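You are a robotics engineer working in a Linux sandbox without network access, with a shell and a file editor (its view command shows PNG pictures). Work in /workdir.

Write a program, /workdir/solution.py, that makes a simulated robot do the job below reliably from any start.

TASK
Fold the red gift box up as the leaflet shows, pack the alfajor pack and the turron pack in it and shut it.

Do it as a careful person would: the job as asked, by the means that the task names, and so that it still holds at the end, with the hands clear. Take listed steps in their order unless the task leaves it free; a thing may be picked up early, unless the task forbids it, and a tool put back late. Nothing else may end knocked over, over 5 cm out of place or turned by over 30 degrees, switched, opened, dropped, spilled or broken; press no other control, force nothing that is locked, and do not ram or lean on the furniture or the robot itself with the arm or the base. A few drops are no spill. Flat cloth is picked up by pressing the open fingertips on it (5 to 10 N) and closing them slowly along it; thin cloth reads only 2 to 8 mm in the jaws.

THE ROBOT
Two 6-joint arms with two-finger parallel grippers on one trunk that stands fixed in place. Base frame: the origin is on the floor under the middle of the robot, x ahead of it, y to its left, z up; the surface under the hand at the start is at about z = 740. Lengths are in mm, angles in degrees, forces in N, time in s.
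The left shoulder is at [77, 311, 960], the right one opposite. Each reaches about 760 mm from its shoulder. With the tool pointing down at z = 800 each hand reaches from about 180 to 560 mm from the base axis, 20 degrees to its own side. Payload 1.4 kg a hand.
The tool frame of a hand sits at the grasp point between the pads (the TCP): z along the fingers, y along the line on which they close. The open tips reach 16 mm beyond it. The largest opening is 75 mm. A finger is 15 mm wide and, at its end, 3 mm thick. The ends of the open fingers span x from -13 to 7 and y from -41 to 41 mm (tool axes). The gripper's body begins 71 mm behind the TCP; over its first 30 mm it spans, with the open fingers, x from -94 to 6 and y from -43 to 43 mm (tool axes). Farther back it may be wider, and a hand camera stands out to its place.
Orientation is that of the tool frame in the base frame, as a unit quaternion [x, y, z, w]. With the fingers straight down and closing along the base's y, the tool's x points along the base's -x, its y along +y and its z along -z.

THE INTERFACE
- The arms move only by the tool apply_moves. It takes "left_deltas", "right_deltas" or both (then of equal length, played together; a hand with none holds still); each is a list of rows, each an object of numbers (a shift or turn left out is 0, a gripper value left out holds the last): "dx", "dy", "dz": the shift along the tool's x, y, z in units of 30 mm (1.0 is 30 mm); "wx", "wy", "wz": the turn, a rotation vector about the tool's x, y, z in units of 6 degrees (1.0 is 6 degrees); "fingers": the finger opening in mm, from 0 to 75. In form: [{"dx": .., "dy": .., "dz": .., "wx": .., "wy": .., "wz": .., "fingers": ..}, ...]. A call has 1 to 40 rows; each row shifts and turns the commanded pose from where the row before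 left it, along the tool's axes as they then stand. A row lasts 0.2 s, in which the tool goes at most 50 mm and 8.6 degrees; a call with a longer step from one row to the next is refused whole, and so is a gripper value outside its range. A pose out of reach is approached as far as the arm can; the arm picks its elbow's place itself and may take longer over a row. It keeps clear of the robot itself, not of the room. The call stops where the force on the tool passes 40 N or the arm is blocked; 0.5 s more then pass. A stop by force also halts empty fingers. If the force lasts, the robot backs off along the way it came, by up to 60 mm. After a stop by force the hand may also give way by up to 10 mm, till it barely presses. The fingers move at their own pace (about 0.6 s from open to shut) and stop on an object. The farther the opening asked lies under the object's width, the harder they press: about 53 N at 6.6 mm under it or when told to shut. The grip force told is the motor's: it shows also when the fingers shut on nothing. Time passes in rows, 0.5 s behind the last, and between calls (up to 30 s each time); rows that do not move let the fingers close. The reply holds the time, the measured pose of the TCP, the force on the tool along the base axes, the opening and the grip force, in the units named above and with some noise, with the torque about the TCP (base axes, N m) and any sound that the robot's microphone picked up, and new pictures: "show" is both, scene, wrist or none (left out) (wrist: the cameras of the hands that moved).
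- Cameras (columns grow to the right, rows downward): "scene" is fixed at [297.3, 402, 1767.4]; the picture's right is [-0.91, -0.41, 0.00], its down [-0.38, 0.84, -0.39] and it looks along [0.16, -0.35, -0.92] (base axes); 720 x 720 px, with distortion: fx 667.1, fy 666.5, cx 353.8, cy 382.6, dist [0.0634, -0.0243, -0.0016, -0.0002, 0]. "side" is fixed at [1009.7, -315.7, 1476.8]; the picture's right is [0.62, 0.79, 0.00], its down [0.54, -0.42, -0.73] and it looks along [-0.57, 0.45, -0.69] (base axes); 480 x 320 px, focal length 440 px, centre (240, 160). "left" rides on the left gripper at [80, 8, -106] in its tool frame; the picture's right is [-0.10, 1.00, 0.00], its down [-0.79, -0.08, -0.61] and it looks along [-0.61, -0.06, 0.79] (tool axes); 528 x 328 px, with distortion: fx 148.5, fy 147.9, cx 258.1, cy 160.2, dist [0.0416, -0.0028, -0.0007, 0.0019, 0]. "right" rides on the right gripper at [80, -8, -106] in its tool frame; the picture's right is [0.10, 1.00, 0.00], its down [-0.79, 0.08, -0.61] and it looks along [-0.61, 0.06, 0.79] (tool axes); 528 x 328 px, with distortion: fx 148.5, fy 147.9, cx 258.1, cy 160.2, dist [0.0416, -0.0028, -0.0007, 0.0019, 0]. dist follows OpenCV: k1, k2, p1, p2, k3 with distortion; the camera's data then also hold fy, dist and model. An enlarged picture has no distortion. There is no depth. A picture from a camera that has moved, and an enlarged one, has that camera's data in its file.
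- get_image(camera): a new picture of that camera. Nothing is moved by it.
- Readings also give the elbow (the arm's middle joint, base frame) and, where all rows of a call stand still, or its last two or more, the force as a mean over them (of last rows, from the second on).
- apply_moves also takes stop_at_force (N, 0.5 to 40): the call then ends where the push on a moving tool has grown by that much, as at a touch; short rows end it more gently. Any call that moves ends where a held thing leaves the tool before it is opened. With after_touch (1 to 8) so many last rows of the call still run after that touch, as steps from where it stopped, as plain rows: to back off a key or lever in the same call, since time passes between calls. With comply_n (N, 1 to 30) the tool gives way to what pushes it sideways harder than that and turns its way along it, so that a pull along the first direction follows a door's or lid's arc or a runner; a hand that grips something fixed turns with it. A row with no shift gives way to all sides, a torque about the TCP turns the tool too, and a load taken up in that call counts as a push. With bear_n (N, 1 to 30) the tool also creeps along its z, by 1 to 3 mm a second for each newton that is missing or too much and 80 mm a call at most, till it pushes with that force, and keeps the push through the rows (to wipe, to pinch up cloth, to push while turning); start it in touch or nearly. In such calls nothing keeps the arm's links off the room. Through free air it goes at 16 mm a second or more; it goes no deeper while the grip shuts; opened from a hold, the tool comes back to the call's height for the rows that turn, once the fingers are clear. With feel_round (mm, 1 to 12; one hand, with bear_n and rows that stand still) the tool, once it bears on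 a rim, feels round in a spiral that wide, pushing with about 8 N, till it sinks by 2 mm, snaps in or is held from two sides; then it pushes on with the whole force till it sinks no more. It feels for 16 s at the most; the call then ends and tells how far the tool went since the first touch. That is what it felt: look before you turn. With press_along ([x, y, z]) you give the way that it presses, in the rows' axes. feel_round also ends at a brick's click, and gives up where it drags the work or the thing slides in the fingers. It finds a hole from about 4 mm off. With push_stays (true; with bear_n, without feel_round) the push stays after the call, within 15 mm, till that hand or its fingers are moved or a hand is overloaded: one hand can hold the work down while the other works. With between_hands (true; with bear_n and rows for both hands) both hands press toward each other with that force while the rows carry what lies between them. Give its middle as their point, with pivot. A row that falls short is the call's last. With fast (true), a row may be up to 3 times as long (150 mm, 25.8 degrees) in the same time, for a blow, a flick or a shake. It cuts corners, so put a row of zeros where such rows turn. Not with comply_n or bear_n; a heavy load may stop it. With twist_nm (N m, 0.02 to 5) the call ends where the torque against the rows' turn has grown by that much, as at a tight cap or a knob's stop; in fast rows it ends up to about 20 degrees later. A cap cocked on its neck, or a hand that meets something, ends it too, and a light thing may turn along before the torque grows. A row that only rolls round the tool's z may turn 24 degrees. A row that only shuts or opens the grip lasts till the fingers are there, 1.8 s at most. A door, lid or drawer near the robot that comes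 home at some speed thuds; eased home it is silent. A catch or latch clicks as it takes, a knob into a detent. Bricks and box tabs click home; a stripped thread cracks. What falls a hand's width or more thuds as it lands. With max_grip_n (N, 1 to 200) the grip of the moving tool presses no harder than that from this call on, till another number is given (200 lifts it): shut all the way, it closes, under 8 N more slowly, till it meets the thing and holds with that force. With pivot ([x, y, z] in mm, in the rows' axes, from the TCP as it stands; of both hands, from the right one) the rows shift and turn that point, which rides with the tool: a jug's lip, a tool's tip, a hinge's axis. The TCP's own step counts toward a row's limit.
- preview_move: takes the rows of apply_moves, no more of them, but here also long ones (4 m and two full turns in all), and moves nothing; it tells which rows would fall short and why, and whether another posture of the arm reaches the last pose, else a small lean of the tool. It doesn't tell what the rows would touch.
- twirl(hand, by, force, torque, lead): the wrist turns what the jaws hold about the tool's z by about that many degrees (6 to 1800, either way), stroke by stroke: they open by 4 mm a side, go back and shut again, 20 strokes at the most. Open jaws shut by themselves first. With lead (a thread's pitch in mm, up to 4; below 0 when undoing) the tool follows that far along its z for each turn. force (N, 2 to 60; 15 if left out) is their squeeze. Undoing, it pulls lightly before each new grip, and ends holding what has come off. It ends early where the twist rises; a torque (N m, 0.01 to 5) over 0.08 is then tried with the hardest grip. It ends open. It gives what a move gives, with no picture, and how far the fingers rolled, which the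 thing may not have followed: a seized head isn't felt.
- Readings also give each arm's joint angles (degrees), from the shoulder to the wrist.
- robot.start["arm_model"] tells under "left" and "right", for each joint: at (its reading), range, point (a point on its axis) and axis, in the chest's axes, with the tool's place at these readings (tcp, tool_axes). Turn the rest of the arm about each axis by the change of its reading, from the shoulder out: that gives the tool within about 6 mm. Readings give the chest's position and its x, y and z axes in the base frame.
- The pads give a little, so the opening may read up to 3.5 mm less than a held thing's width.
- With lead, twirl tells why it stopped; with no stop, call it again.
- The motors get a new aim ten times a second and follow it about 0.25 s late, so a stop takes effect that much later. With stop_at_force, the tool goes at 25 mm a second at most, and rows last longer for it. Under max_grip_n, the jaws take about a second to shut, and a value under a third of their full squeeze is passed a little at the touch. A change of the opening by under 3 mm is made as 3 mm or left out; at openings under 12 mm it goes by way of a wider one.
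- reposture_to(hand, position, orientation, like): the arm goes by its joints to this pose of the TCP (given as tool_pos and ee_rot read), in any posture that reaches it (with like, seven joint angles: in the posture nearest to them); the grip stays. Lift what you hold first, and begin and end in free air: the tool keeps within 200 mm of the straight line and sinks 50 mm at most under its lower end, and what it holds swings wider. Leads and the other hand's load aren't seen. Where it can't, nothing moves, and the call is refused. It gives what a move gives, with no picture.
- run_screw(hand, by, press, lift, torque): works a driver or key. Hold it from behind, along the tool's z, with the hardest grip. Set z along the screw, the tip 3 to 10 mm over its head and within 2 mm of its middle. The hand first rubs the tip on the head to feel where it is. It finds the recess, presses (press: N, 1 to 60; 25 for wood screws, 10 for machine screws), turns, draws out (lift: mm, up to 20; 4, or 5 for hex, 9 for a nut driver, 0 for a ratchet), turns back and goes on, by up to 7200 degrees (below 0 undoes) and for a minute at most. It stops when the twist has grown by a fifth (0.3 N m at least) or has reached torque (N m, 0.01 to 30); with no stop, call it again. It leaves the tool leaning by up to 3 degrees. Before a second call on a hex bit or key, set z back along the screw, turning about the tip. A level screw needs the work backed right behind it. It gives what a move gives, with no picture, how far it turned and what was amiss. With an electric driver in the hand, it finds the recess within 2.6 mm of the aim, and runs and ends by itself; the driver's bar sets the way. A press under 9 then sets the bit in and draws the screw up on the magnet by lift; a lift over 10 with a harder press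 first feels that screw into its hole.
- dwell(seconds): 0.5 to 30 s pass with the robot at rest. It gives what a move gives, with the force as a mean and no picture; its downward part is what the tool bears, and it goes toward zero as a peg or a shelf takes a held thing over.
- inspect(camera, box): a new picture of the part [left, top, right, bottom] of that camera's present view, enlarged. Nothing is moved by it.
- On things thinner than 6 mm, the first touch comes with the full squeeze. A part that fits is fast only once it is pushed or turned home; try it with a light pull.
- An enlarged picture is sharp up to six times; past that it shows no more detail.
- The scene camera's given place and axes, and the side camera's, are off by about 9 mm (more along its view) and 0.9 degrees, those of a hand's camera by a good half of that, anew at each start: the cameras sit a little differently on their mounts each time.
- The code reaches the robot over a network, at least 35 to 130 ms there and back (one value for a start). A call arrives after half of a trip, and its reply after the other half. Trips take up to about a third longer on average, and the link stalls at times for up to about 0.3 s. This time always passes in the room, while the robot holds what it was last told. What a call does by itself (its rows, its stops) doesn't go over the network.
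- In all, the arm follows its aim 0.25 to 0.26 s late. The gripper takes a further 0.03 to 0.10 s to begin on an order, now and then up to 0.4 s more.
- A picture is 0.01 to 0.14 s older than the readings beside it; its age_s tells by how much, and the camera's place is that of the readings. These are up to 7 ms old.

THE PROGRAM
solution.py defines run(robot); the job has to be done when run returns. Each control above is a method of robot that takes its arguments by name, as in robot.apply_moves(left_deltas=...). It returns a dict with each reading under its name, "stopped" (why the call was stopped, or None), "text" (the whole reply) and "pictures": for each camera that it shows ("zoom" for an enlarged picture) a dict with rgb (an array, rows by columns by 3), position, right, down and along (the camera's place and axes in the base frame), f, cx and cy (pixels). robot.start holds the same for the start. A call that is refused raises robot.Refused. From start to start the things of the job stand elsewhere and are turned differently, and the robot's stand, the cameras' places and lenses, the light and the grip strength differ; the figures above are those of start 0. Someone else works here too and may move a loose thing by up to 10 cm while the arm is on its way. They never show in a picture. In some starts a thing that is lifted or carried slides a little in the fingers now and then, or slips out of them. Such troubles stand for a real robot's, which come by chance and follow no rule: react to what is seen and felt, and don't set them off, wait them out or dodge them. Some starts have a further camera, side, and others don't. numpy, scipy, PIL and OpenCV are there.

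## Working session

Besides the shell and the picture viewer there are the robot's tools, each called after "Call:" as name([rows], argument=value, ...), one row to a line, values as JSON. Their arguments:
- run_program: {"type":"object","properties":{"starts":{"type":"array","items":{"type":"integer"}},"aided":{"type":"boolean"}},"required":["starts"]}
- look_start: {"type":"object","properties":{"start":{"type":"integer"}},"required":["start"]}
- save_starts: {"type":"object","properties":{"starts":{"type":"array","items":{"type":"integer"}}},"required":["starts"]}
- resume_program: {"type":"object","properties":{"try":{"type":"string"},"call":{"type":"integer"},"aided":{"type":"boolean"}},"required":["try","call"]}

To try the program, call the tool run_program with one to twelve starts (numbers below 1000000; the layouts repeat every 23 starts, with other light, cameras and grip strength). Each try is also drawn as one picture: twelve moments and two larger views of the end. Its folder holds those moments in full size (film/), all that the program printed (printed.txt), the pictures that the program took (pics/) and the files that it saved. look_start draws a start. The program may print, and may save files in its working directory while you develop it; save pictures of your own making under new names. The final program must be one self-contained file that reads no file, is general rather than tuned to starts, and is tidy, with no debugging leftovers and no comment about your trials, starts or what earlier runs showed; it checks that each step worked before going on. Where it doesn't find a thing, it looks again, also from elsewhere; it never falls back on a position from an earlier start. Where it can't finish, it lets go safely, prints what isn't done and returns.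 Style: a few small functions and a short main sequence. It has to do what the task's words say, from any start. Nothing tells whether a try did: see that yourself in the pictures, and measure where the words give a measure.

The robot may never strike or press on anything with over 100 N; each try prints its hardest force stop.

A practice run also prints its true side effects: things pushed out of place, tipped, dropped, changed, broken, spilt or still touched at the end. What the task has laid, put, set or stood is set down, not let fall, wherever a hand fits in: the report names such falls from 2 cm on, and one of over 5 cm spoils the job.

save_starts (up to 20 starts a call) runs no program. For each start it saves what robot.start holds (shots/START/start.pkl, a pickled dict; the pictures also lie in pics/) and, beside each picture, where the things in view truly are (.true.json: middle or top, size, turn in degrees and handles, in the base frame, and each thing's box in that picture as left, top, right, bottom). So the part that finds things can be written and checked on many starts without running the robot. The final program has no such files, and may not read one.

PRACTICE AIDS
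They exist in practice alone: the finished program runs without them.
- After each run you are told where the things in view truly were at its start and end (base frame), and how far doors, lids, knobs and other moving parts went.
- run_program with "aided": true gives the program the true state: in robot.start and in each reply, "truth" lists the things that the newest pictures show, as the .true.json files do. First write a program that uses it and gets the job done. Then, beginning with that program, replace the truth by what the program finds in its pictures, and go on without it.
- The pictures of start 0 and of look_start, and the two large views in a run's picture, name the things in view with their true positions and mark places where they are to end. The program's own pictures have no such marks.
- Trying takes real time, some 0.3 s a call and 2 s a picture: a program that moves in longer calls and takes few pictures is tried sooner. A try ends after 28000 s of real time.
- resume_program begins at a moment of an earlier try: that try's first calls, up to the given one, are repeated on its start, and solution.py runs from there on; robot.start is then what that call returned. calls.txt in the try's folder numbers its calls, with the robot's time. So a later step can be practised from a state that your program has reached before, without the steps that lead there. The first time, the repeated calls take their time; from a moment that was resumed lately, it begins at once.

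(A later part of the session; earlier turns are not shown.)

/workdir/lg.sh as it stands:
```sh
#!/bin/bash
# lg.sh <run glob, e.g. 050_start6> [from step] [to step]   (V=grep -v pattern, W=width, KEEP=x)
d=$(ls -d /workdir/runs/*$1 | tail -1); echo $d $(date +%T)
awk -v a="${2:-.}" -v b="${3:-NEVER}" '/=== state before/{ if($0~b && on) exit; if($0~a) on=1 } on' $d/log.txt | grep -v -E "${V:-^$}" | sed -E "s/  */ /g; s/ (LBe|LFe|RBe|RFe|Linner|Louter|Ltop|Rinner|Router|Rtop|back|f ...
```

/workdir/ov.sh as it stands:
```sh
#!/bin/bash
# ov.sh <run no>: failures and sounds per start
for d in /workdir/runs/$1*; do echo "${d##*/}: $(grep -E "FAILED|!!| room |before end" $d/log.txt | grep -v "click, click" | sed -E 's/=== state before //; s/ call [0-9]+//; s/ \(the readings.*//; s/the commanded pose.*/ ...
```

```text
truly, at the start (base frame, mm): red gift box middle [442.0, 113.0, 741.0], turned -122.0 degrees; alfajor pack middle [537.0, -306.0, 758.0], turned 93.0 degrees; red gift box inside top [445.0, 111.0, 743.0], turned -122.0 degrees; turron pack middle [447.0, -311.0, 758.0], turned 93.0 degrees; red gift box right inner wall middle [338.0, -54.0, 741.0], turned to 0.0 degrees (shut 90.0, open 0.0); red gift box left front ear middle [427.0, 260.0, 741.0], turned to -0.0 degrees (shut 90.0, open 0.0); sweets board middle [492.0, -308.0, 744.0], turned 93.0 degrees; red gift box right wall top middle [357.0, -24.0, 741.0], turned to 0.0 degrees (shut 90.0, open 0.0); red gift box right back ear middle [457.0, -33.0, 741.0], turned to 0.0 degrees (shut 90.0, open 0.0); red gift box right outer wall middle [376.0, 6.0, 741.0], turned to -0.0 degrees (shut 90.0, open 0.0); red gift box left inner wall middle [546.0, 281.0, 741.0], turned to 0.0 degrees (shut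 90.0, open 0.0); red gift box left wall top middle [528.0, 251.0, 741.0], turned to 0.0 degrees (shut 90.0, open 0.0); red gift box right lid wing middle [541.0, -73.0, 741.0], turned to 0.0 degrees (shut 90.0, open 0.0); red gift box left outer wall middle [509.0, 220.0, 741.0], turned to -0.0 degrees (shut 90.0, open 0.0); red gift box right front ear middle [304.0, 62.0, 741.0], turned to -0.0 degrees (shut 90.0, open 0.0); red gift box front wall middle [365.0, 161.0, 741.0], turned to 0.0 degrees (shut 90.0, open 0.0)
truly, at the end (base frame, mm): red gift box middle [421.0, 55.0, 741.0], turned -88.0 degrees; alfajor pack middle [423.0, 81.0, 753.0], turned -177.0 degrees; red gift box inside top [425.0, 56.0, 743.0], turned -88.0 degrees; turron pack middle [425.0, 21.0, 753.0], turned -178.0 degrees; sweets board middle [492.0, -308.0, 744.0], turned 93.0 degrees; red gift box left wall top middle [417.0, 145.0, 807.0], turned to 80.7 degrees (shut 90.0, open 0.0); red gift box left front ear middle [384.0, 144.0, 773.0], turned to 89.5 degrees (shut 90.0, open 0.0); red gift box left outer wall middle [417.0, 149.0, 774.0], turned to 89.6 degrees (shut 90.0, open 0.0); red gift box left inner wall middle [417.0, 142.0, 776.0], turned to 98.6 degrees (shut 90.0, open 0.0); red gift box left lid wing middle [418.0, 138.0, 780.0], turned to 89.1 degrees (shut 90.0, open 0.0); red gift box left back ear middle [449.0, 147.0, 772.0], turned to 89.5 degrees (shut 90.0, open 0.0)
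truly, parts that move: red gift box right inner wall turns from 90 (shut) to 0 (open) degrees: 0 at the start, 0 to 106.6 on the way, 96.9 at the end; red gift box left front ear turns from 90 (shut) to 0 (open) degrees: -0 at the start, -8.9 to 135.6 on the way, 89.5 at the end; red gift box right wall top turns from 90 (shut) to 0 (open) degrees: 0 at the start, -0.2 to 98.3 on the way, 82.5 at the end; red gift box right back ear turns from 90 (shut) to 0 (open) degrees: 0 at the start, -10.2 to 127.9 on the way, 89.5 at the end; red gift box right outer wall turns from 90 (shut) to 0 (open) degrees: -0 at the start, -0 to 94.4 on the way, 89.6 at the end; red gift box left inner wall turns from 90 (shut) to 0 (open) degrees: 0 at the start, -0.1 to 110.4 on the way, 98.6 at the end; red gift box left wall top turns from 90 (shut) to 0 (open) degrees: 0 at the start, -0.2 to 98.2 on the way, 80.7 at the end; red gift box right lid wing turns from 90 (shut) to 0 (open) degrees: 0 at the start, -1.4 to 116.7 on the way, 89.1 at the end

start 191: the program ran to its end; ended at 622 s after 336 calls; force stops 1, the hardest at 40 N; side effects: none; picture: runs/073_start191/film.png
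truly, at the start (base frame, mm): red gift box middle [497.0, 104.0, 741.0], turned -3.0 degrees; alfajor pack middle [556.0, -221.0, 758.0], turned 104.0 degrees; red gift box inside top [497.0, 108.0, 743.0], turned -3.0 degrees; turron pack middle [469.0, -243.0, 758.0], turned 104.0 degrees; red gift box left lid wing middle [400.0, 292.0, 741.0], turned to 0.0 degrees (shut 90.0, open 0.0); red gift box tuck flap middle [511.0, 372.0, 741.0], turned to -0.0 degrees (shut 90.0, open 0.0); red gift box left back ear middle [386.0, 200.0, 741.0], turned to 0.0 degrees (shut 90.0, open 0.0); red gift box lid middle [506.0, 286.0, 741.0], turned to -0.0 degrees (shut 90.0, open 0.0); red gift box left inner wall middle [300.0, 114.0, 741.0], turned to -0.0 degrees (shut 90.0, open 0.0); sweets board middle [512.0, -232.0, 744.0], turned 104.0 degrees; red gift box left wall top middle [335.0, 113.0, 741.0], turned to -0.0 degrees (shut 90.0, open 0.0); red gift box back wall middle [502.0, 196.0, 741.0], turned to -0.0 degrees (shut 90.0, open 0.0); red gift box left outer wall middle [371.0, 111.0, 741.0], turned to -0.0 degrees (shut 90.0, open 0.0)
truly, at the end (base frame, mm): red gift box middle [437.0, 64.0, 741.0], turned -84.0 degrees; alfajor pack middle [438.0, 95.0, 753.0], turned -174.0 degrees; red gift box inside top [441.0, 65.0, 743.0], turned -84.0 degrees; turron pack middle [444.0, 34.0, 753.0], turned -174.0 degrees; red gift box left wall top middle [428.0, 154.0, 807.0], turned to 80.7 degrees (shut 90.0, open 0.0); red gift box left front ear middle [395.0, 151.0, 773.0], turned to 89.5 degrees (shut 90.0, open 0.0); red gift box left outer wall middle [428.0, 157.0, 774.0], turned to 89.6 degrees (shut 90.0, open 0.0); red gift box left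 inner wall middle [428.0, 150.0, 776.0], turned to 98.6 degrees (shut 90.0, open 0.0); red gift box left lid wing middle [429.0, 146.0, 780.0], turned to 89.1 degrees (shut 90.0, open 0.0); red gift box left back ear middle [460.0, 157.0, 772.0], turned to 89.5 degrees (shut 90.0, open 0.0); sweets board middle [513.0, -232.0, 744.0], turned 104.0 degrees
truly, parts that move: red gift box left lid wing turns from 90 (shut) to 0 (open) degrees: 0 at the start, 0 to 127.5 on the way, 89.1 at the end; red gift box tuck flap turns from 90 (shut) to 0 (open) degrees: -0 at the start, -12.4 to 126 on the way, 88.5 at the end; red gift box left back ear turns from 90 (shut) to 0 (open) degrees: 0 at the start, -3.3 to 130.2 on the way, 89.5 at the end; red gift box lid turns from 90 (shut) to 0 (open) degrees: -0 at the start, -2.6 to 91.2 on the way, 91.1 at the end; red gift box left inner wall turns from 90 (shut) to 0 (open) degrees: -0 at the start, -0 to 110.4 on the way, 98.6 at the end; red gift box left wall top turns from 90 (shut) to 0 (open) degrees: -0 at the start, -0.2 to 99 on the way, 80.7 at the end; red gift box back wall turns from 90 (shut) to 0 (open) degrees: -0 at the start, -0.1 to 136.2 on the way, 91.2 at the end; red gift box left outer wall turns from 90 (shut) to 0 (open) degrees: -0 at the start, -0 to 90.3 on the way, 89.6 at the end

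start 192: the program ran to its end; ended at 684 s after 359 calls; force stops 0; side effects: none; picture: runs/073_start192/film.png
truly, at the start (base frame, mm): red gift box middle [539.0, 106.0, 741.0], turned 27.0 degrees; alfajor pack middle [407.0, -253.0, 758.0], turned -134.0 degrees; red gift box inside top [537.0, 110.0, 743.0], turned 27.0 degrees; turron pack middle [471.0, -316.0, 758.0], turned -134.0 degrees; red gift box tuck flap middle [416.0, 344.0, 741.0], turned to -0.0 degrees (shut 90.0, open 0.0); red gift box lid middle [455.0, 267.0, 741.0], turned to -0.0 degrees (shut 90.0, open 0.0); red gift box right lid wing middle [549.0, 317.0, 741.0], turned to 0.0 degrees (shut 90.0, open 0.0); red gift box left lid wing middle [361.0, 219.0, 741.0], turned to 0.0 degrees (shut 90.0, open 0.0); sweets board middle [439.0, -284.0, 744.0], turned -134.0 degrees; red gift box back wall middle [497.0, 188.0, 741.0], turned to -0.0 degrees (shut 90.0, open 0.0); red gift box right back ear middle [601.0, 240.0, 741.0], turned to 0.0 degrees (shut 90.0, open 0.0); red gift box left back ear middle [394.0, 133.0, 741.0], turned to 0.0 degrees (shut 90.0, open 0.0)
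truly, at the end (base frame, mm): red gift box middle [360.0, 40.0, 741.0], turned -75.0 degrees; alfajor pack middle [355.0, 74.0, 753.0], turned -166.0 degrees; red gift box inside top [364.0, 41.0, 743.0], turned -75.0 degrees; turron pack middle [372.0, 12.0, 753.0], turned -165.0 degrees; red gift box left wall top middle [337.0, 127.0, 807.0], turned to 80.9 degrees (shut 90.0, open 0.0); red gift box left lid wing middle [335.0, 119.0, 815.0], turned to 88.4 degrees (shut 90.0, open 0.0); sweets board middle [440.0, -284.0, 744.0], turned -134.0 degrees; red gift box left outer wall middle [336.0, 130.0, 774.0], turned to 89.6 degrees (shut 90.0, open 0.0); red gift box left front ear middle [306.0, 119.0, 772.0], turned to 89.5 degrees (shut 90.0, open 0.0); red gift box left inner wall middle [338.0, 124.0, 776.0], turned to 98.4 degrees (shut 90.0, open 0.0); red gift box left back ear middle [368.0, 135.0, 772.0], turned to 89.5 degrees (shut 90.0, open 0.0)
truly, parts that move: red gift box tuck flap turns from 90 (shut) to 0 (open) degrees: -0 at the start, -12.8 to 142.7 on the way, 69.6 at the end; red gift box lid turns from 90 (shut) to 0 (open) degrees: -0 at the start, -2.8 to 85.5 on the way, 58.2 at the end; red gift box right lid wing turns from 90 (shut) to 0 (open) degrees: 0 at the start, -1.6 to 125.7 on the way, 88.4 at the end; red gift box left lid wing turns from 90 (shut) to 0 (open) degrees: 0 at the start, -0.3 to 108.4 on the way, 88.4 at the end; red gift box back wall turns from 90 (shut) to 0 (open) degrees: -0 at the start, -0 to 138.5 on the way, 91.2 at the end; red gift box right back ear turns from 90 (shut) to 0 (open) degrees: 0 at the start, -7.4 to 133.3 on the way, 89.5 at the end; red gift box left back ear turns from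 90 (shut) to 0 (open) degrees: 0 at the start, -7.4 to 129.1 on the way, 89.5 at the end; red gift box left outer wall turns from 90 (shut) to 0 (open) degrees: -0 at the start, -0.2 to 90.4 on the way, 89.6 at the end
Stopped while shut_lid: a move was cut short: a pose was out of reach. Not done: shut_lid.

start 193: the program ran to its end; ended at 645 s after 352 calls; force stops 0; side effects: none; picture: runs/073_start193/film.png
truly, at the start (base frame, mm): red gift box middle [462.0, 107.0, 741.0], turned -48.0 degrees; alfajor pack middle [494.0, -148.0, 758.0], turned 177.0 degrees; red gift box inside top [465.0, 110.0, 743.0], turned -48.0 degrees; turron pack middle [488.0, -238.0, 758.0], turned 177.0 degrees; red gift box left front ear middle [317.0, 133.0, 741.0], turned to -0.0 degrees (shut 90.0, open 0.0); red gift box front wall middle [394.0, 46.0, 741.0], turned to 0.0 degrees (shut 90.0, open 0.0); red gift box left outer wall middle [378.0, 201.0, 741.0], turned to -0.0 degrees (shut 90.0, open 0.0); red gift box left wall top middle [354.0, 228.0, 741.0], turned to 0.0 degrees (shut 90.0, open 0.0); sweets board middle [491.0, -193.0, 744.0], turned 177.0 degrees; red gift box left inner wall middle [330.0, 254.0, 741.0], turned to 0.0 degrees (shut 90.0, open 0.0); red gift box right front ear middle [473.0, -39.0, 741.0], turned to -0.0 degrees (shut 90.0, open 0.0); red gift box left back ear middle [451.0, 254.0, 741.0], turned to 0.0 degrees (shut 90.0, open 0.0); red gift box back wall middle [530.0, 169.0, 741.0], turned to -0.0 degrees (shut 90.0, open 0.0); red gift box right outer wall middle [547.0, 14.0, 741.0], turned to -0.0 degrees (shut 90.0, open 0.0); red gift box right wall top middle [571.0, -13.0, 741.0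], turned to 0.0 degrees (shut 90.0, open 0.0); red gift box right inner wall middle [594.0, -39.0, 741.0], turned to 0.0 degrees (shut 90.0, open 0.0)
truly, at the end (base frame, mm): red gift box middle [431.0, 61.0, 741.0], turned -89.0 degrees; alfajor pack middle [435.0, 94.0, 753.0], turned -179.0 degrees; red gift box inside top [435.0, 61.0, 743.0], turned -89.0 degrees; turron pack middle [436.0, 32.0, 753.0], turned -179.0 degrees; red gift box left wall top middle [430.0, 151.0, 807.0], turned to 80.7 degrees (shut 90.0, open 0.0); red gift box left front ear middle [397.0, 151.0, 773.0], turned to 89.5 degrees (shut 90.0, open 0.0); red gift box left outer wall middle [430.0, 155.0, 774.0], turned to 89.6 degrees (shut 90.0, open 0.0); red gift box left inner wall middle [430.0, 148.0, 776.0], turned to 98.6 degrees (shut 90.0, open 0.0); red gift box left lid wing middle [431.0, 144.0, 780.0], turned to 89.1 degrees (shut 90.0, open 0.0)
truly, parts that move: red gift box left front ear turns from 90 (shut) to 0 (open) degrees: -0 at the start, -9.2 to 138.2 on the way, 89.5 at the end; red gift box front wall turns from 90 (shut) to 0 (open) degrees: 0 at the start, 0 to 139.3 on the way, 89.2 at the end; red gift box left outer wall turns from 90 (shut) to 0 (open) degrees: -0 at the start, -0 to 90.4 on the way, 89.6 at the end; red gift box left wall top turns from 90 (shut) to 0 (open) degrees: 0 at the start, -0.2 to 98.2 on the way, 80.7 at the end; red gift box left inner wall turns from 90 (shut) to 0 (open) degrees: 0 at the start, -0.1 to 107 on the way, 98.6 at the end; red gift box right front ear turns from 90 (shut) to 0 (open) degrees: -0 at the start, -9.2 to 133.9 on the way, 89.5 at the end; red gift box left back ear turns from 90 (shut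) to 0 (open) degrees: 0 at the start, -5.1 to 132.4 on the way, 89.5 at the end; red gift box back wall turns from 90 (shut) to 0 (open) degrees: -0 at the start, -0.1 to 137.3 on the way, 91.2 at the end

start 194: the program ran to its end; ended at 618 s after 328 calls; force stops 0; side effects: none; picture: runs/073_start194/film.png
truly, at the start (base frame, mm): red gift box middle [488.0, 144.0, 741.0], turned 23.0 degrees; alfajor pack middle [410.0, -126.0, 758.0], turned -153.0 degrees; red gift box inside top [487.0, 148.0, 743.0], turned 23.0 degrees; turron pack middle [452.0, -206.0, 758.0], turned -153.0 degrees; sweets board middle [431.0, -166.0, 744.0], turned -153.0 degrees; red gift box tuck flap middle [382.0, 390.0, 741.0], turned to -0.0 degrees (shut 90.0, open 0.0); red gift box left front ear middle [418.0, 15.0, 741.0], turned to -0.0 degrees (shut 90.0, open 0.0); red gift box left inner wall middle [308.0, 66.0, 741.0], turned to 0.0 degrees (shut 90.0, open 0.0); red gift box lid middle [416.0, 311.0, 741.0], turned to -0.0 degrees (shut 90.0, open 0.0); red gift box left wall top middle [340.0, 80.0, 741.0], turned to 0.0 degrees (shut 90.0, open 0.0); red gift box left outer wall middle [373.0, 94.0, 741.0], turned to -0.0 degrees (shut 90.0, open 0.0); red gift box left lid wing middle [319.0, 269.0, 741.0], turned to 0.0 degrees (shut 90.0, open 0.0); red gift box right lid wing middle [514.0, 353.0, 741.0], turned to 0.0 degrees (shut 90.0, open 0.0); red gift box front wall middle [525.0, 60.0, 741.0], turned to 0.0 degrees (shut 90.0, open 0.0); red gift box back wall middle [452.0, 228.0, 741.0], turned to -0.0 degrees (shut 90.0, open 0.0); red gift box left back ear middle [346.0, 181.0, 741.0], turned to 0.0 degrees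 (shut 90.0, open 0.0)
truly, at the end (base frame, mm): red gift box middle [436.0, 64.0, 741.0], turned -83.0 degrees; alfajor pack middle [435.0, 94.0, 753.0], turned -172.0 degrees; red gift box inside top [440.0, 64.0, 743.0], turned -83.0 degrees; turron pack middle [443.0, 33.0, 753.0], turned -173.0 degrees; red gift box left wall top middle [424.0, 153.0, 807.0], turned to 80.6 degrees (shut 90.0, open 0.0); red gift box left front ear middle [391.0, 149.0, 773.0], turned to 89.5 degrees (shut 90.0, open 0.0); red gift box left outer wall middle [424.0, 157.0, 774.0], turned to 89.6 degrees (shut 90.0, open 0.0); red gift box left inner wall middle [425.0, 150.0, 776.0], turned to 98.6 degrees (shut 90.0, open 0.0); red gift box left lid wing middle [426.0, 146.0, 780.0], turned to 89.1 degrees (shut 90.0, open 0.0); red gift box left back ear middle [456.0, 157.0, 772.0], turned to 89.5 degrees (shut 90.0, open 0.0)
truly, parts that move: red gift box tuck flap turns from 90 (shut) to 0 (open) degrees: -0 at the start, -13.1 to 131.7 on the way, 88.5 at the end; red gift box left front ear turns from 90 (shut) to 0 (open) degrees: -0 at the start, -8.8 to 136.1 on the way, 89.5 at the end; red gift box left inner wall turns from 90 (shut) to 0 (open) degrees: 0 at the start, 0 to 109.6 on the way, 98.6 at the end; red gift box lid turns from 90 (shut) to 0 (open) degrees: -0 at the start, -1.9 to 91.1 on the way, 91.1 at the end; red gift box left wall top turns from 90 (shut) to 0 (open) degrees: 0 at the start, -0.5 to 98.3 on the way, 80.6 at the end; red gift box left outer wall turns from 90 (shut) to 0 (open) degrees: -0 at the start, -0 to 90.3 on the way, 89.6 at the end; red gift box left lid wing turns from 90 (shut) to 0 (open) degrees: 0 at the start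, 0 to 106.3 on the way, 89.1 at the end; red gift box right lid wing turns from 90 (shut) to 0 (open) degrees: 0 at the start, -1.5 to 126.2 on the way, 89.1 at the end

start 195: the program ran to its end; ended at 697 s after 393 calls; force stops 0; side effects: none; picture: runs/073_start195/film.png
truly, at the start (base frame, mm): red gift box middle [354.0, 145.0, 741.0], turned -111.0 degrees; alfajor pack middle [429.0, -187.0, 758.0], turned 105.0 degrees; red gift box inside top [358.0, 143.0, 743.0], turned -111.0 degrees; turron pack middle [342.0, -210.0, 758.0], turned 105.0 degrees; red gift box front wall middle [269.0, 178.0, 741.0], turned to 0.0 degrees (shut 90.0, open 0.0); red gift box left outer wall middle [400.0, 262.0, 741.0], turned to -0.0 degrees (shut 90.0, open 0.0); red gift box left front ear middle [312.0, 286.0, 741.0], turned to -0.0 degrees (shut 90.0, open 0.0); red gift box left wall top middle [413.0, 296.0, 741.0], turned to 0.0 degrees (shut 90.0, open 0.0); red gift box back wall middle [439.0, 111.0, 741.0], turned to -0.0 degrees (shut 90.0, open 0.0); red gift box left back ear middle [480.0, 220.0, 741.0], turned to 0.0 degrees (shut 90.0, open 0.0); red gift box left inner wall middle [426.0, 328.0, 741.0], turned to 0.0 degrees (shut 90.0, open 0.0); red gift box right front ear middle [228.0, 69.0, 741.0], turned to -0.0 degrees (shut 90.0, open 0.0); red gift box right outer wall middle [308.0, 27.0, 741.0], turned to -0.0 degrees (shut 90.0, open 0.0); red gift box right back ear middle [396.0, 4.0, 741.0], turned to 0.0 degrees (shut 90.0, open 0.0); sweets board middle [386.0, -198.0, 744.0], turned 105.0 degrees; red gift box right inner wall middle [282.0, -39.0, 741.0], turned to 0.0 degrees (shut 90.0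, open 0.0)
truly, at the end (base frame, mm): red gift box middle [415.0, 67.0, 741.0], turned -88.0 degrees; alfajor pack middle [418.0, 100.0, 753.0], turned 2.0 degrees; red gift box inside top [419.0, 67.0, 743.0], turned -88.0 degrees; turron pack middle [420.0, 36.0, 753.0], turned 3.0 degrees; sweets board middle [386.0, -198.0, 744.0], turned 105.0 degrees; red gift box left wall top middle [411.0, 157.0, 807.0], turned to 80.9 degrees (shut 90.0, open 0.0); red gift box left front ear middle [378.0, 156.0, 773.0], turned to 89.5 degrees (shut 90.0, open 0.0); red gift box left outer wall middle [411.0, 161.0, 774.0], turned to 89.6 degrees (shut 90.0, open 0.0); red gift box left inner wall middle [411.0, 153.0, 776.0], turned to 98.4 degrees (shut 90.0, open 0.0); red gift box left lid wing middle [412.0, 149.0, 780.0], turned to 89.1 degrees (shut 90.0, open 0.0); red gift box left back ear middle [443.0, 158.0, 772.0], turned to 89.5 degrees (shut 90.0, open 0.0)
truly, parts that move: red gift box front wall turns from 90 (shut) to 0 (open) degrees: 0 at the start, 0 to 141.5 on the way, 89.2 at the end; red gift box left outer wall turns from 90 (shut) to 0 (open) degrees: -0 at the start, -0 to 90.4 on the way, 89.6 at the end; red gift box left front ear turns from 90 (shut) to 0 (open) degrees: -0 at the start, -13.7 to 138.1 on the way, 89.5 at the end; red gift box left wall top turns from 90 (shut) to 0 (open) degrees: 0 at the start, -0.3 to 99 on the way, 80.9 at the end; red gift box back wall turns from 90 (shut) to 0 (open) degrees: -0 at the start, -0.2 to 138.5 on the way, 91.2 at the end; red gift box left back ear turns from 90 (shut) to 0 (open) degrees: 0 at the start, -7.4 to 134.4 on the way, 89.5 at the end; red gift box left inner wall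 turns from 90 (shut) to 0 (open) degrees: 0 at the start, 0 to 102.1 on the way, 98.4 at the end; red gift box right front ear turns from 90 (shut) to 0 (open) degrees: -0 at the start, -13.7 to 134.9 on the way, 89.5 at the end
```

```bash
cd /workdir && ./ov.sh 073 | cut -c1-900; V="hand fit" ./lg.sh 073_start184 pack_turron | cut -c1-190 | head -42; grep -h "packed" runs/07[23]*/log.txt | awk '{print $4,$5,$6,$7,$8}' | tr '\n' ';'
```

```text
073_start184: [3 2s] box [464. 84.] 8 room 216.0 736.0 -125.0;[206 399s] room 29.7 1 [0. 0.];[223 426s] room 43.0 0 [0. 0.];[236 448s] FAILED pack_turron the turron is not in its place in the box;[258 478s] FAILED pack_turron the turron is not to be seen;[280 510s] FAILED pack_turron the turron is not to be seen;[302 543s] FAILED pack_turron the turron is not to be seen;
073_start185: [3 2s] box [372. 140.] 144 room 176.0 660.0 -148.63673461646357;[245 464s] room 26.9 1 [0. 0.];[262 492s] room 26.5 0 [0. 0.];[343 657s] end;
073_start186: [3 2s] box [456. 260.] -116 room 264.0 696.0 -45.5194315154766;[263 466s] room 14.2 1 [0. 0.];[289 505s] room 47.7 0 [0. 0.];[374 663s] end;
073_start187: [3 2s] box [452. 192.] -36 room 200.0 692.0 0.7289747559256767;[217 401s] !! stopped in row 13 (right hand): the held thing left the tool; ;[257 478s] room 29.7 0 [0. 0.];[262 487s] !! stopped in row 6 (right hand): the held thing left the tool; ;[262 487s] FAILED pack_alfajor a move was cut short: stopped in row 6 (right hand): the held thing left the tool; ;[300 555s] room 39.4 0 [0. 0.];[309 572s] room -0.0 1 [19.7 15.4];[312 579s] room -0.1 1 [-19.7 -15.4];[313 584s] FAILED pack_alfajor the alfajor cannot be gripped;[323 596s] room -0.1 1 [-19.7 -15.4];[326 602s] room 0.3 1 [0. 0.];[330 607s] room -0.0 1 [-19.7 -15.4];[333 614s] room 0.3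 1 [0. 0.];[337 619s] room -0.0 1 [-20. -15.];[340 626s] room 11.7 1 [0. 0.];[357 653s] room 19.0 0 [0. 0.];[429 798s] end;
073_start188: [3 2s] box [460. 200.] -8 room 280.0 720.0 -43.60829225332682;[191 360s] !! stopped in row 2 (right hand): the held thing left the tool; ;[215 413s] !! stopped in row 1 (left hand): the held thing left the tool; ;[222 424s] room 28.0 1 [0. 0.];[239 449s] room 44.1 0 [0. 0.];[320 606s] end;
073_start189: [3 2s] box [448. 168.] -72 room 252.0 716.0 -100.50647163891202;[243 427s] !! stopped in row 1 (right hand): the held thing left the tool; ;[274 490s] room 12.8 1 [0. 0.];[291 519s] room 17.4 0 [0. 0.];[372 680s] end;
073_start190: [3 2s] box [452. 120.] -120 room 300.0 768.0 -221.2227536106054;[268 473s] room 22.4 1 [0. 0.];[285 500s] room 28.0 0 [0. 0.];[366 659s] end;
073_start191: [3 2s] box [488. 116.] -4 room 320.0 836.0 -132.30293717147399;[54 71s] !! stopped in row 4 (left hand): the force on the tool passed its limit at 40 N;[195 358s] !! stopped in row 2 (right hand): the held thing left the tool; ;[238 439s] room 4.2 1 [0. 0.];[255 465s] room 21.0 0 [0. 0.];[336 622s] end;
073_start192: [3 2s] box [580. 132.] 28 room 328.0 772.0 -143.37908744168817;[226 442s] room 30.8 1 [0. 0.];[243 470s] room 57.1 0 [0. 0.];[315 616s] FAILED shut_lid the lid is not shut;[328 634s] !! right hand out of reach, approached as far as the arm can: row 6 (row 6: the arm would meet the other arm; short by ;[328 634s] FAILED shut_lid a move was cut short: a pose was out of reach;[341 655s] !! right hand out of reach, approached as far as the arm can: row 6 (row 6: the arm would meet the other arm; short by ;[341 655s] FAILED shut_lid a move was cut short: a pose was out of reach;[354 676s] !! right hand out of reach, approached as far as the arm can: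 row 6 (row 6: the arm would meet the other arm; short by ;[354 676s] FAILED shut_lid a move was cut short: a pose was out of reach;
073_start193: [3 2s] box [468. 112.] -48 room 240.0 732.0 -88.14448901090873;[230 413s] !! stopped in row 1 (right hand): the held thing left the tool; ;[234 420s] !! stopped in row 2 (right hand): the held thing left the tool; ;[263 482s] room 22.4 1 [0. 0.];[280 506s] room 57.1 0 [0. 0.];[352 645s] end;
073_start194: [3 2s] box [496. 160.] 24 room 244.0 728.0 -34.394708527796965;[239 452s] room 30.8 1 [0. 0.];[256 478s] room 48.8 0 [0. 0.];[328 618s] end;
073_start195: [3 2s] box [368. 148.] -112 room 200.0 664.0 -103.73551901813879;[277 470s] !! stopped in row 1 (right hand): the held thing left the tool; ;[304 528s] room 21.5 1 [0. 0.];[321 556s] room 17.3 0 [0. 0.];[393 697s] end;
/workdir/runs/073_start184 07:17:31
[219 421s] === state before pack_turron call 219
[220 421s] truth ([452.0, 68.0, 741.0], -86.0, 0) Linner=99 Ltop=81
[220 421s] scene fit [436.3 68.4] -85.3 [201, 201, 201] {'lid': 0}
[221 421s] truth ([452.0, 68.0, 741.0], -86.0, 0) Linner=99 Ltop=81
[221 421s] truth alfajor pack [455.0, 100.0, 753.0] 4.0 0
[221 421s] truth turron pack [400.0, -194.0, 758.0] 90.0 0
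[221 421s] scene label turron 0.82 [383.5 -196. 768. ] 90
[222 426s] R tip [385.5 -207. 818.4] off [2. 1. -0.1] F [-0.2 -0.4 0.2] w 71.8 g 0
[223 426s] truth ([452.0, 68.0, 741.0], -86.0, 0) Rinner=93
[223 426s] close label turron 0.79 [385. -190. 768.] 90 [0. 0.]
[223 426s] room 43.0 0 [0. 0.]
[224 429s] R tip [384.1 -192.2 753.2] off [-0.9 -0.2 -0.3] F [-0.9 -0.8 -0.1] w 71.8 g 0
[225 432s] R tip [386. -192.1 754.3] off [1. -0.1 0.5] F [1.1 -0.2 1.6] w 47.8 g 16
[226 433s] R tip [383.6 -193. 791.6] off [-1.4 -1. -1.9] F [-0.7 0.1 -0.9] w 47.8 g 16
[227 433s] truth ([452.0, 68.0, 741.0], -86.0, 0) Rinner=93
[227 433s] scene fit [436.3 68.4] -85.3 [195, 195, 195] {'lid': 0}
[228 438s] R tip [427.3 35.7 830.3] off [-4.6 -1.2 -3.2] F [-2.1 -1.4 -1.3] w 47.8 g 16
[229 438s] truth ([452.0, 68.0, 741.0], -86.0, 0) Linner=99 Ltop=81 Rinner=93
[229 438s] scene fit [436.2 68.2] -85.3 [182, 184, 184] {'lid': 0}
[230 438s] truth ([452.0, 68.0, 741.0], -86.0, 0) Linner=99 Ltop=81 Rinner=93
[231 441s] R tip [443.3 36.3 820. ] off [-4.1 -2. -1.5] F [0. -0.8 -0.8] w 47.8 g 16
[232 442s] R tip [449.6 38.2 750. ] off [-2.8 -0.6 2.5] F [-2.8 -0.2 5.6] w 47.8 g 16
[233 446s] R tip [403.2 -105.9 848.6] off [-1.1 0.1 0.1] F [1. 0.3 0. ] w 54.9 g 0
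[234 448s] R tip [229.1 -482. 960.4] off [-1.4 0.9 0.4] F [1.3 -0.9 0.1] w 54.9 g 0
[235 448s] truth ([454.0, 68.0, 741.0], -85.0, 0) Linner=99 Ltop=81
[235 448s] scene fit [438. 68.1] -84.3 [196, 196, 196] {'lid': 0}
[236 448s] truth ([454.0, 68.0, 741.0], -85.0, 0) Linner=99 Ltop=81
[236 448s] packed 153 [10.3 35.9 63.6]
[236 448s] FAILED pack_turron the turron is not in its place in the box
[237 449s] L tip [231. 481.4 960. ] off [0.5 -0.6 0. ] F [0.2 -0.3 0.1] w 45.5 g 0
[237 449s] R tip [228.5 -480.8 960.3] off [-0.2 0.9 -0.2] F [0.4 -0.4 -0.9] w 69.8 g 0
[238 450s] L tip [231.9 481.5 989.5] off [0.8 0.1 -0.6] F [-0.6 0.2 -0.8] w 45.5 g 0
[239 452s] L tip [230.3 481.8 960.5] off [-0.2 -1. 0.5] F [-0.2 -0.1 -0.1] w 45.5 g 0
[240 452s] R tip [228.3 -480.5 990.2] off [-0. 0.1 -0.1] F [-0.7 0.4 -0.5] w 69.8 g 0
[241 454s] R tip [231.4 -483.4 961.3] off [0.9 -0.6 1.3] F [0.6 -1. 0. ] w 69.8 g 0
[242 454s] truth ([454.0, 68.0, 741.0], -85.0, 0) Linner=99 Ltop=81
[242 454s] scene fit [438. 68.] -84.4 [198, 198, 198] {'lid': 0}
[243 454s] truth ([454.0, 68.0, 741.0], -85.0, 0) Linner=99 Ltop=81
[243 454s] scene fit [438. 68.] -84.4 [197, 197, 196] {'lid': 0}
[244 454s] truth ([454.0, 68.0, 741.0], -85.0, 0) Linner=99 Ltop=81
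[244 454s] truth alfajor pack [456.0, 100.0, 753.0] 5.0 0
171 [ 7. 10.4 16.6];171 [ 0.8 9.1 30.6];171 [12.7 16.4 21. ];171 [12.9 21.4 39.8] ;171 [ 7.3 9.7 11.6];171 [-0.5 8.6 26.6] ;162 [ 5.9 10.1 14.7];162 [-0.7 9. 28.7] ;171 [ 5.8 8.5 11.8];171 [16. 17.5 20.4] ;171 [13.4 22.6 40. ];171 [12. 14.2 18. ];171 [ 6.3 14.4 31.8];171 [11.3 13.5 17. ];171 [ 9.4 16.1 29.8];171 [10.6 15.3 20.5] ;171 [ 7.6 16.7 31.1];171 [13. 15.3 18.3] ;171 [11.6 18.1 34.8] ;171 [12.5 16.3 20.8] ;171 [11.3 19.1 31.8] ;153 [ 9.3 16. 73.7];153 [10.3 35.9 63.6] ;171 [10.2 12.8 15.5] ;171 [ 6.2 15.5 33.4];171 [12.1 14.6 18.1] ;171 [ 8.2 14.5 28.7];162 [16.8 20.2 24.4] ;162 [14.5 23.6 44.9] ;153 [11.3 14.5 19.9] ;153 [ 7.7 14.4 29.7];171 [ 6. 8. 11.4];171 [ 0.9 9.2 29.4];171 [ 9.3 11.2 15.5];171 [ 8.3 16.2 32.;171 [15.6 20.1 26.8] ;171 [17.1 25.8 36.9] ;171 [ 8.6 12. 18.2];171 [ 4.8 12.5 27.;162 [11.7 16.8 56.9] ;162 [ 7.3 25.3 64.2];171 [ 7.2 9.5 13.1];171 [ 3.2 11.1 26.9];171 [11.1 13.7 19.4] ;171 [ 3.7 12.9 26.;
```

```bash
cd /workdir && ./lg.sh 073_start192 lead_wings_in | cut -c1-220 | head -90
```

```text
/workdir/runs/073_start192 07:17:31
[283 550s] === state before lead_wings_in call 283
[284 555s] L tip [476.4 205. 931.1] off [-0.6 -1.1 -0.6] F [0.9 1. 0.1] w 47.0 g 0
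[284 555s] R tip [508.9 -42.3 930.6] off [0.3 1.6 -1.2] F [2.4 -0.3 -0.6] w 47.0 g 0
[285 555s] truth ([406.0, 49.0, 741.0], -82.0, 0) Linner=99 Lwing=60 Ltop=81 Rinner=98 Rwing=60 Rtop=81 flap=63
[285 555s] scene fit [451.7 76.6] -81.2 [159, 159, 164] {'lid': 6}
[286 555s] truth ([406.0, 49.0, 741.0], -82.0, 0) Linner=99 Lwing=60 Ltop=81 Rinner=98 Rwing=60 Rtop=81 flap=63
[287 555s] truth ([406.0, 49.0, 741.0], -82.0, 0) Linner=99 Lwing=60 Ltop=81 Rinner=98 Rwing=60 Rtop=81 flap=63
[287 555s] hand fit [445.9 75.2] -82.2 226 {'lid': 3}
[288 560s] L tip [483.4 152.2 884.3] off [-0.8 2.1 -2.4] F [0.1 1.4 0.7] w 38.2 g 0
[288 560s] R tip [503. 10.8 884.2] off [0.1 -2.6 -2.5] F [-0.2 -2. 0. ] w 38.2 g 0
[289 563s] L tip [419.6 148.9 832.8] off [5.1 3.3 3.1] F [0.8 3.3 1.7] w 26.6 g 1
[289 563s] R tip [439.8 0.6 838.7] off [5.2 1.7 8.9] F [0.4 -2.1 1.6] w 27.1 g 1
[291 574s] L tip [421. 190.3 935.6] off [1.9 2.7 -3.3] F [0.3 0. -0.1] w 41.5 g 0
[291 574s] R tip [448.8 -38.3 937.2] off [-1.5 2. -1.7] F [-0.7 -0.1 -0.1] w 42.2 g 0
[292 574s] truth ([398.0, 48.0, 741.0], -81.0, 0) Linner=98 Lwing=87 Ltop=81 lid=35 Rinner=98 Rwing=87 Rtop=81 flap=63
[292 574s] scene fit [433.8 71.7] -81.0 [169, 169, 168] {'left wing': 87, 'right wing': 87}
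[293 574s] truth ([398.0, 48.0, 741.0], -81.0, 0) Linner=98 Lwing=87 Ltop=81 lid=35 Rinner=98 Rwing=87 Rtop=81 flap=63
[294 574s] truth ([398.0, 48.0, 741.0], -81.0, 0) Linner=98 Lwing=87 Ltop=81 lid=35 Rinner=98 Rwing=87 Rtop=81 flap=63
[294 574s] hand fit [437.3 73.2] -80.9 156 {'left wing': 71, 'right wing': 90}
[294 574s] === state before shut_lid call 294
[295 574s] truth ([398.0, 48.0, 741.0], -81.0, 0) Linner=98 Lwing=87 Ltop=81 lid=35 Rinner=98 Rwing=87 Rtop=81 flap=63
[295 574s] scene fit [433.6 71.6] -80.6 [167, 167, 170] {}
[296 578s] R tip [466.1 -112.9 851. ] off [1.7 3. 1. ] F [0.5 0.3 0.5] w 74.9 g 0
[297 578s] truth ([398.0, 48.0, 741.0], -81.0, 0) Linner=98 Lwing=87 Ltop=81 lid=35 Rinner=98 Rwing=87 Rtop=81 flap=63
[298 578s] truth ([398.0, 48.0, 741.0], -81.0, 0) Linner=98 Lwing=87 Ltop=81 lid=35 Rinner=98 Rwing=87 Rtop=81 flap=63
[298 578s] side look 269 {'lid': 38, 'flap': 53}
[299 582s] L tip [528.3 86.2 827.2] off [-1.3 -2.3 1.2] F [-0.3 -0.1 1.2] w 0.0 g 41
[300 584s] L tip [495.4 84.1 774. ] off [1.3 1.7 -2. ] F [1.3 0. -0.4] w 0.0 g 41
[301 586s] R tip [414.8 79.4 938.2] off [1.2 0.7 -0.2] F [-0.1 -0.1 0.8] w 74.9 g 0
[302 586s] truth ([388.0, 45.0, 741.0], -79.0, 0) Linner=98 Lwing=87 Ltop=81 lid=35 Rinner=98 flap=63
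[302 586s] scene fit [443.5 74.8] -79.9 [65, 65, 59] {}
[303 586s] truth ([388.0, 45.0, 741.0], -79.0, 0) Linner=98 Lwing=87 Ltop=81 lid=35 Rinner=98 flap=63
[303 586s] hand fit [442.1 71.6] -79.5 11 {}
[304 591s] R tip [432.2 77.5 863.3] off [-5.5 -3.5 -1.9] F [-1.5 -0.7 1.7] w 43.4 g 1
[305 595s] R tip [420.6 78.3 834.1] off [9.2 2.2 10.9] F [0. 0.3 2.3] w 38.4 g 2
[306 600s] R tip [390.2 73.7 807.8] off [4.6 2.4 1.8] F [-0.4 -1.1 11.3] w 74.9 g 0
[307 602s] L tip [546.9 91.7 841.5] off [0.1 0.6 -4.5] F [0.5 0.7 -0.6] w 0.0 g 40
[309 608s] R tip [388.4 72.9 862.5] off [-0.4 0.5 -2.4] F [-0.9 -0.5 -1.8] w 74.9 g 0
[310 610s] L tip [235.1 476.6 960.8] off [4.6 -6.3 0.8] F [-0.2 0.3 0.6] w 0.0 g 40
[311 610s] truth ([380.0, 44.0, 741.0], -79.0, 0) Linner=98 Lwing=88 Ltop=81 lid=59 Rinner=98 Rwing=88 Rtop=81 flap=70
[311 610s] scene fit [421.4 69.9] -78.8 [109, 109, 47] {}
[312 612s] R tip [460.1 -118.2 850.9] off [1.8 -1.7 0.9] F [-0.1 -0.3 1.2] w 74.9 g 0
[313 612s] truth ([380.0, 44.0, 741.0], -79.0, 0) Lwing=88 lid=59 Rinner=98 Rwing=88 Rtop=81 flap=70
[314 612s] truth ([380.0, 44.0, 741.0], -79.0, 0) Lwing=88 lid=59 Rinner=98 Rwing=88 Rtop=81 flap=70
[314 612s] side look 242 {'lid': 61, 'flap': 64}
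[315 616s] R tip [228.5 -480.5 957.8] off [-2. 2.4 -2.2] F [0. -0.2 -0.4] w 74.9 g 0
[315 616s] FAILED shut_lid the lid is not shut
[316 617s] L tip [237.2 474.2 959.5] off [2.3 -2. -0.4] F [-0.4 0.3 0.3] w 14.9 g 0
[316 617s] R tip [227.5 -479. 955.8] off [-1. 1.4 -2. ] F [0.1 -0.2 0.5] w 74.9 g 0
[317 618s] L tip [239.3 473. 989.1] off [2. -1.3 -0.4] F [-0.3 -0.5 0.1] w 14.9 g 0
[318 619s] L tip [232.2 483.4 958.6] off [1.7 0.6 -1.4] F [-0.8 -0.8 0.2] w 14.9 g 0
[319 620s] R tip [226.9 -476.7 1014.6] off [-0.8 2.5 -1.3] F [-1.3 0.6 -0.4] w 74.9 g 0
[320 622s] R tip [230.5 -482.4 958.6] off [0. 0.4 -1.4] F [-0.7 0.2 0.6] w 74.9 g 0
[321 622s] truth ([380.0, 44.0, 741.0], -79.0, 0) Linner=98 Lwing=88 Ltop=81
[321 622s] scene fit [420.9 68.6] -78.7 [147, 147, 146] {}
[322 622s] truth ([380.0, 44.0, 741.0], -79.0, 0) Linner=98 Lwing=88 Ltop=81
[322 622s] scene fit [421.1 68.9] -78.5 [147, 147, 145] {}
[323 626s] R tip [461.5 -118.6 851.7] off [2.4 -1.3 1.7] F [0.6 0.1 0.6] w 74.9 g 0
[324 626s] truth ([380.0, 44.0, 741.0], -79.0, 0) Lwing=88 lid=59 Rinner=98 Rwing=88 Rtop=81 flap=70
[325 626s] truth ([380.0, 44.0, 741.0], -79.0, 0) Lwing=88 lid=59 Rinner=98 Rwing=88 Rtop=81 flap=70
[325 626s] side look 277 {'lid': 61, 'flap': 65}
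[326 630s] L tip [513. 86.8 830.2] off [-2.1 -0.5 4.2] F [0.4 0.2 -0.1] w 0.0 g 41
[327 632s] L tip [480.8 82.7 774.7] off [1. 2.2 -1.3] F [1.3 0.5 -0.6] w 0.0 g 41
[328 634s] !! right hand out of reach, approached as far as the arm can: row 6 (row 6: the arm would meet the other arm; short by 52.0 mm and 7.0 degrees)
[328 634s] R tip [372.3 68.9 938.5] off [2.6 -0.5 51.2] F [-0.5 -1.2 -0.4] w 74.9 g 0
[328 634s] FAILED shut_lid a move was cut short: a pose was out of reach
[329 635s] L tip [479.3 82.3 774.2] off [0. 0.1 0. ] F [0.9 0.5 0.2] w 14.9 g 0
[329 635s] R tip [372.3 68.8 938.5] off [-0.2 -0.4 -0.2] F [-0.9 -1.4 -0.3] w 74.9 g 0
[330 636s] L tip [469.5 133.2 800.7] off [0.7 -1. -1.4] F [0.4 -0.8 -0.9] w 14.9 g 0
[331 639s] L tip [229. 479.2 963.4] off [-1.5 -3.7 3.4] F [0.2 -0.4 0.6] w 14.9 g 0
[332 640s] R tip [370.4 67.5 967.4] off [0.8 1. -0.9] F [-0.2 -2.2 -1. ] w 74.9 g 0
[333 643s] R tip [228.8 -479.4 958.8] off [-1.7 3.4 -1.2] F [-0.2 -0.5 0.1] w 74.9 g 0
[334 643s] truth ([373.0, 42.0, 741.0], -77.0, 0) Linner=98 Lwing=88 Ltop=81
[334 643s] scene fit [413.7 67.5] -76.8 [104, 104, 106] {}
[335 643s] truth ([373.0, 42.0, 741.0], -77.0, 0) Linner=98 Lwing=88 Ltop=81
[335 643s] scene fit [413.7 67.4] -76.8 [109, 109, 110] {}
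[336 647s] R tip [461.4 -119.7 848.7] off [4.3 -2.1 -1.3] F [-0.9 0.5 -0.5] w 74.9 g 0
[337 647s] truth ([373.0, 42.0, 741.0], -77.0, 0) Lwing=88 lid=58 Rinner=98 Rwing=88 Rtop=81 flap=70
[338 647s] truth ([373.0, 42.0, 741.0], -77.0, 0) Lwing=88 lid=58 Rinner=98 Rwing=88 Rtop=81 flap=70
[338 647s] side look 252 {'lid': 60, 'flap': 65}
[339 650s] L tip [509. 87.6 831.6] off [1.8 -0. 5.6] F [-0.2 0.4 0.5] w 0.0 g 41
[340 653s] L tip [475.3 83.7 774. ] off [3.2 3.8 -2. ] F [1.8 1.5 -0.1] w 0.0 g 41
[341 655s] !! right hand out of reach, approached as far as the arm can: row 6 (row 6: the arm would meet the other arm; short by 47.0 mm and 6.0 degrees)
[341 655s] R tip [365.4 66.3 930.4] off [2.9 0. 42.7] F [0.6 -1.7 -0.7] w 74.9 g 0
[341 655s] FAILED shut_lid a move was cut short: a pose was out of reach
[342 656s] L tip [474.1 83. 773.6] off [-0.1 -0.2 -0.1] F [0. -0.5 -0.5] w 14.9 g 0
[342 656s] R tip [365.2 66.4 930.5] off [-0.1 -0.4 -0.1] F [-0.5 -1. -0.3] w 74.9 g 0
[343 657s] L tip [464.8 134.6 801.5] off [2. -0.1 -0.5] F [0.2 -1.9 -0.6] w 14.9 g 0
[344 660s] L tip [229. 488.3 960.8] off [-1.5 5.5 0.8] F [0.7 -1.4 0.3] w 14.9 g 0
```

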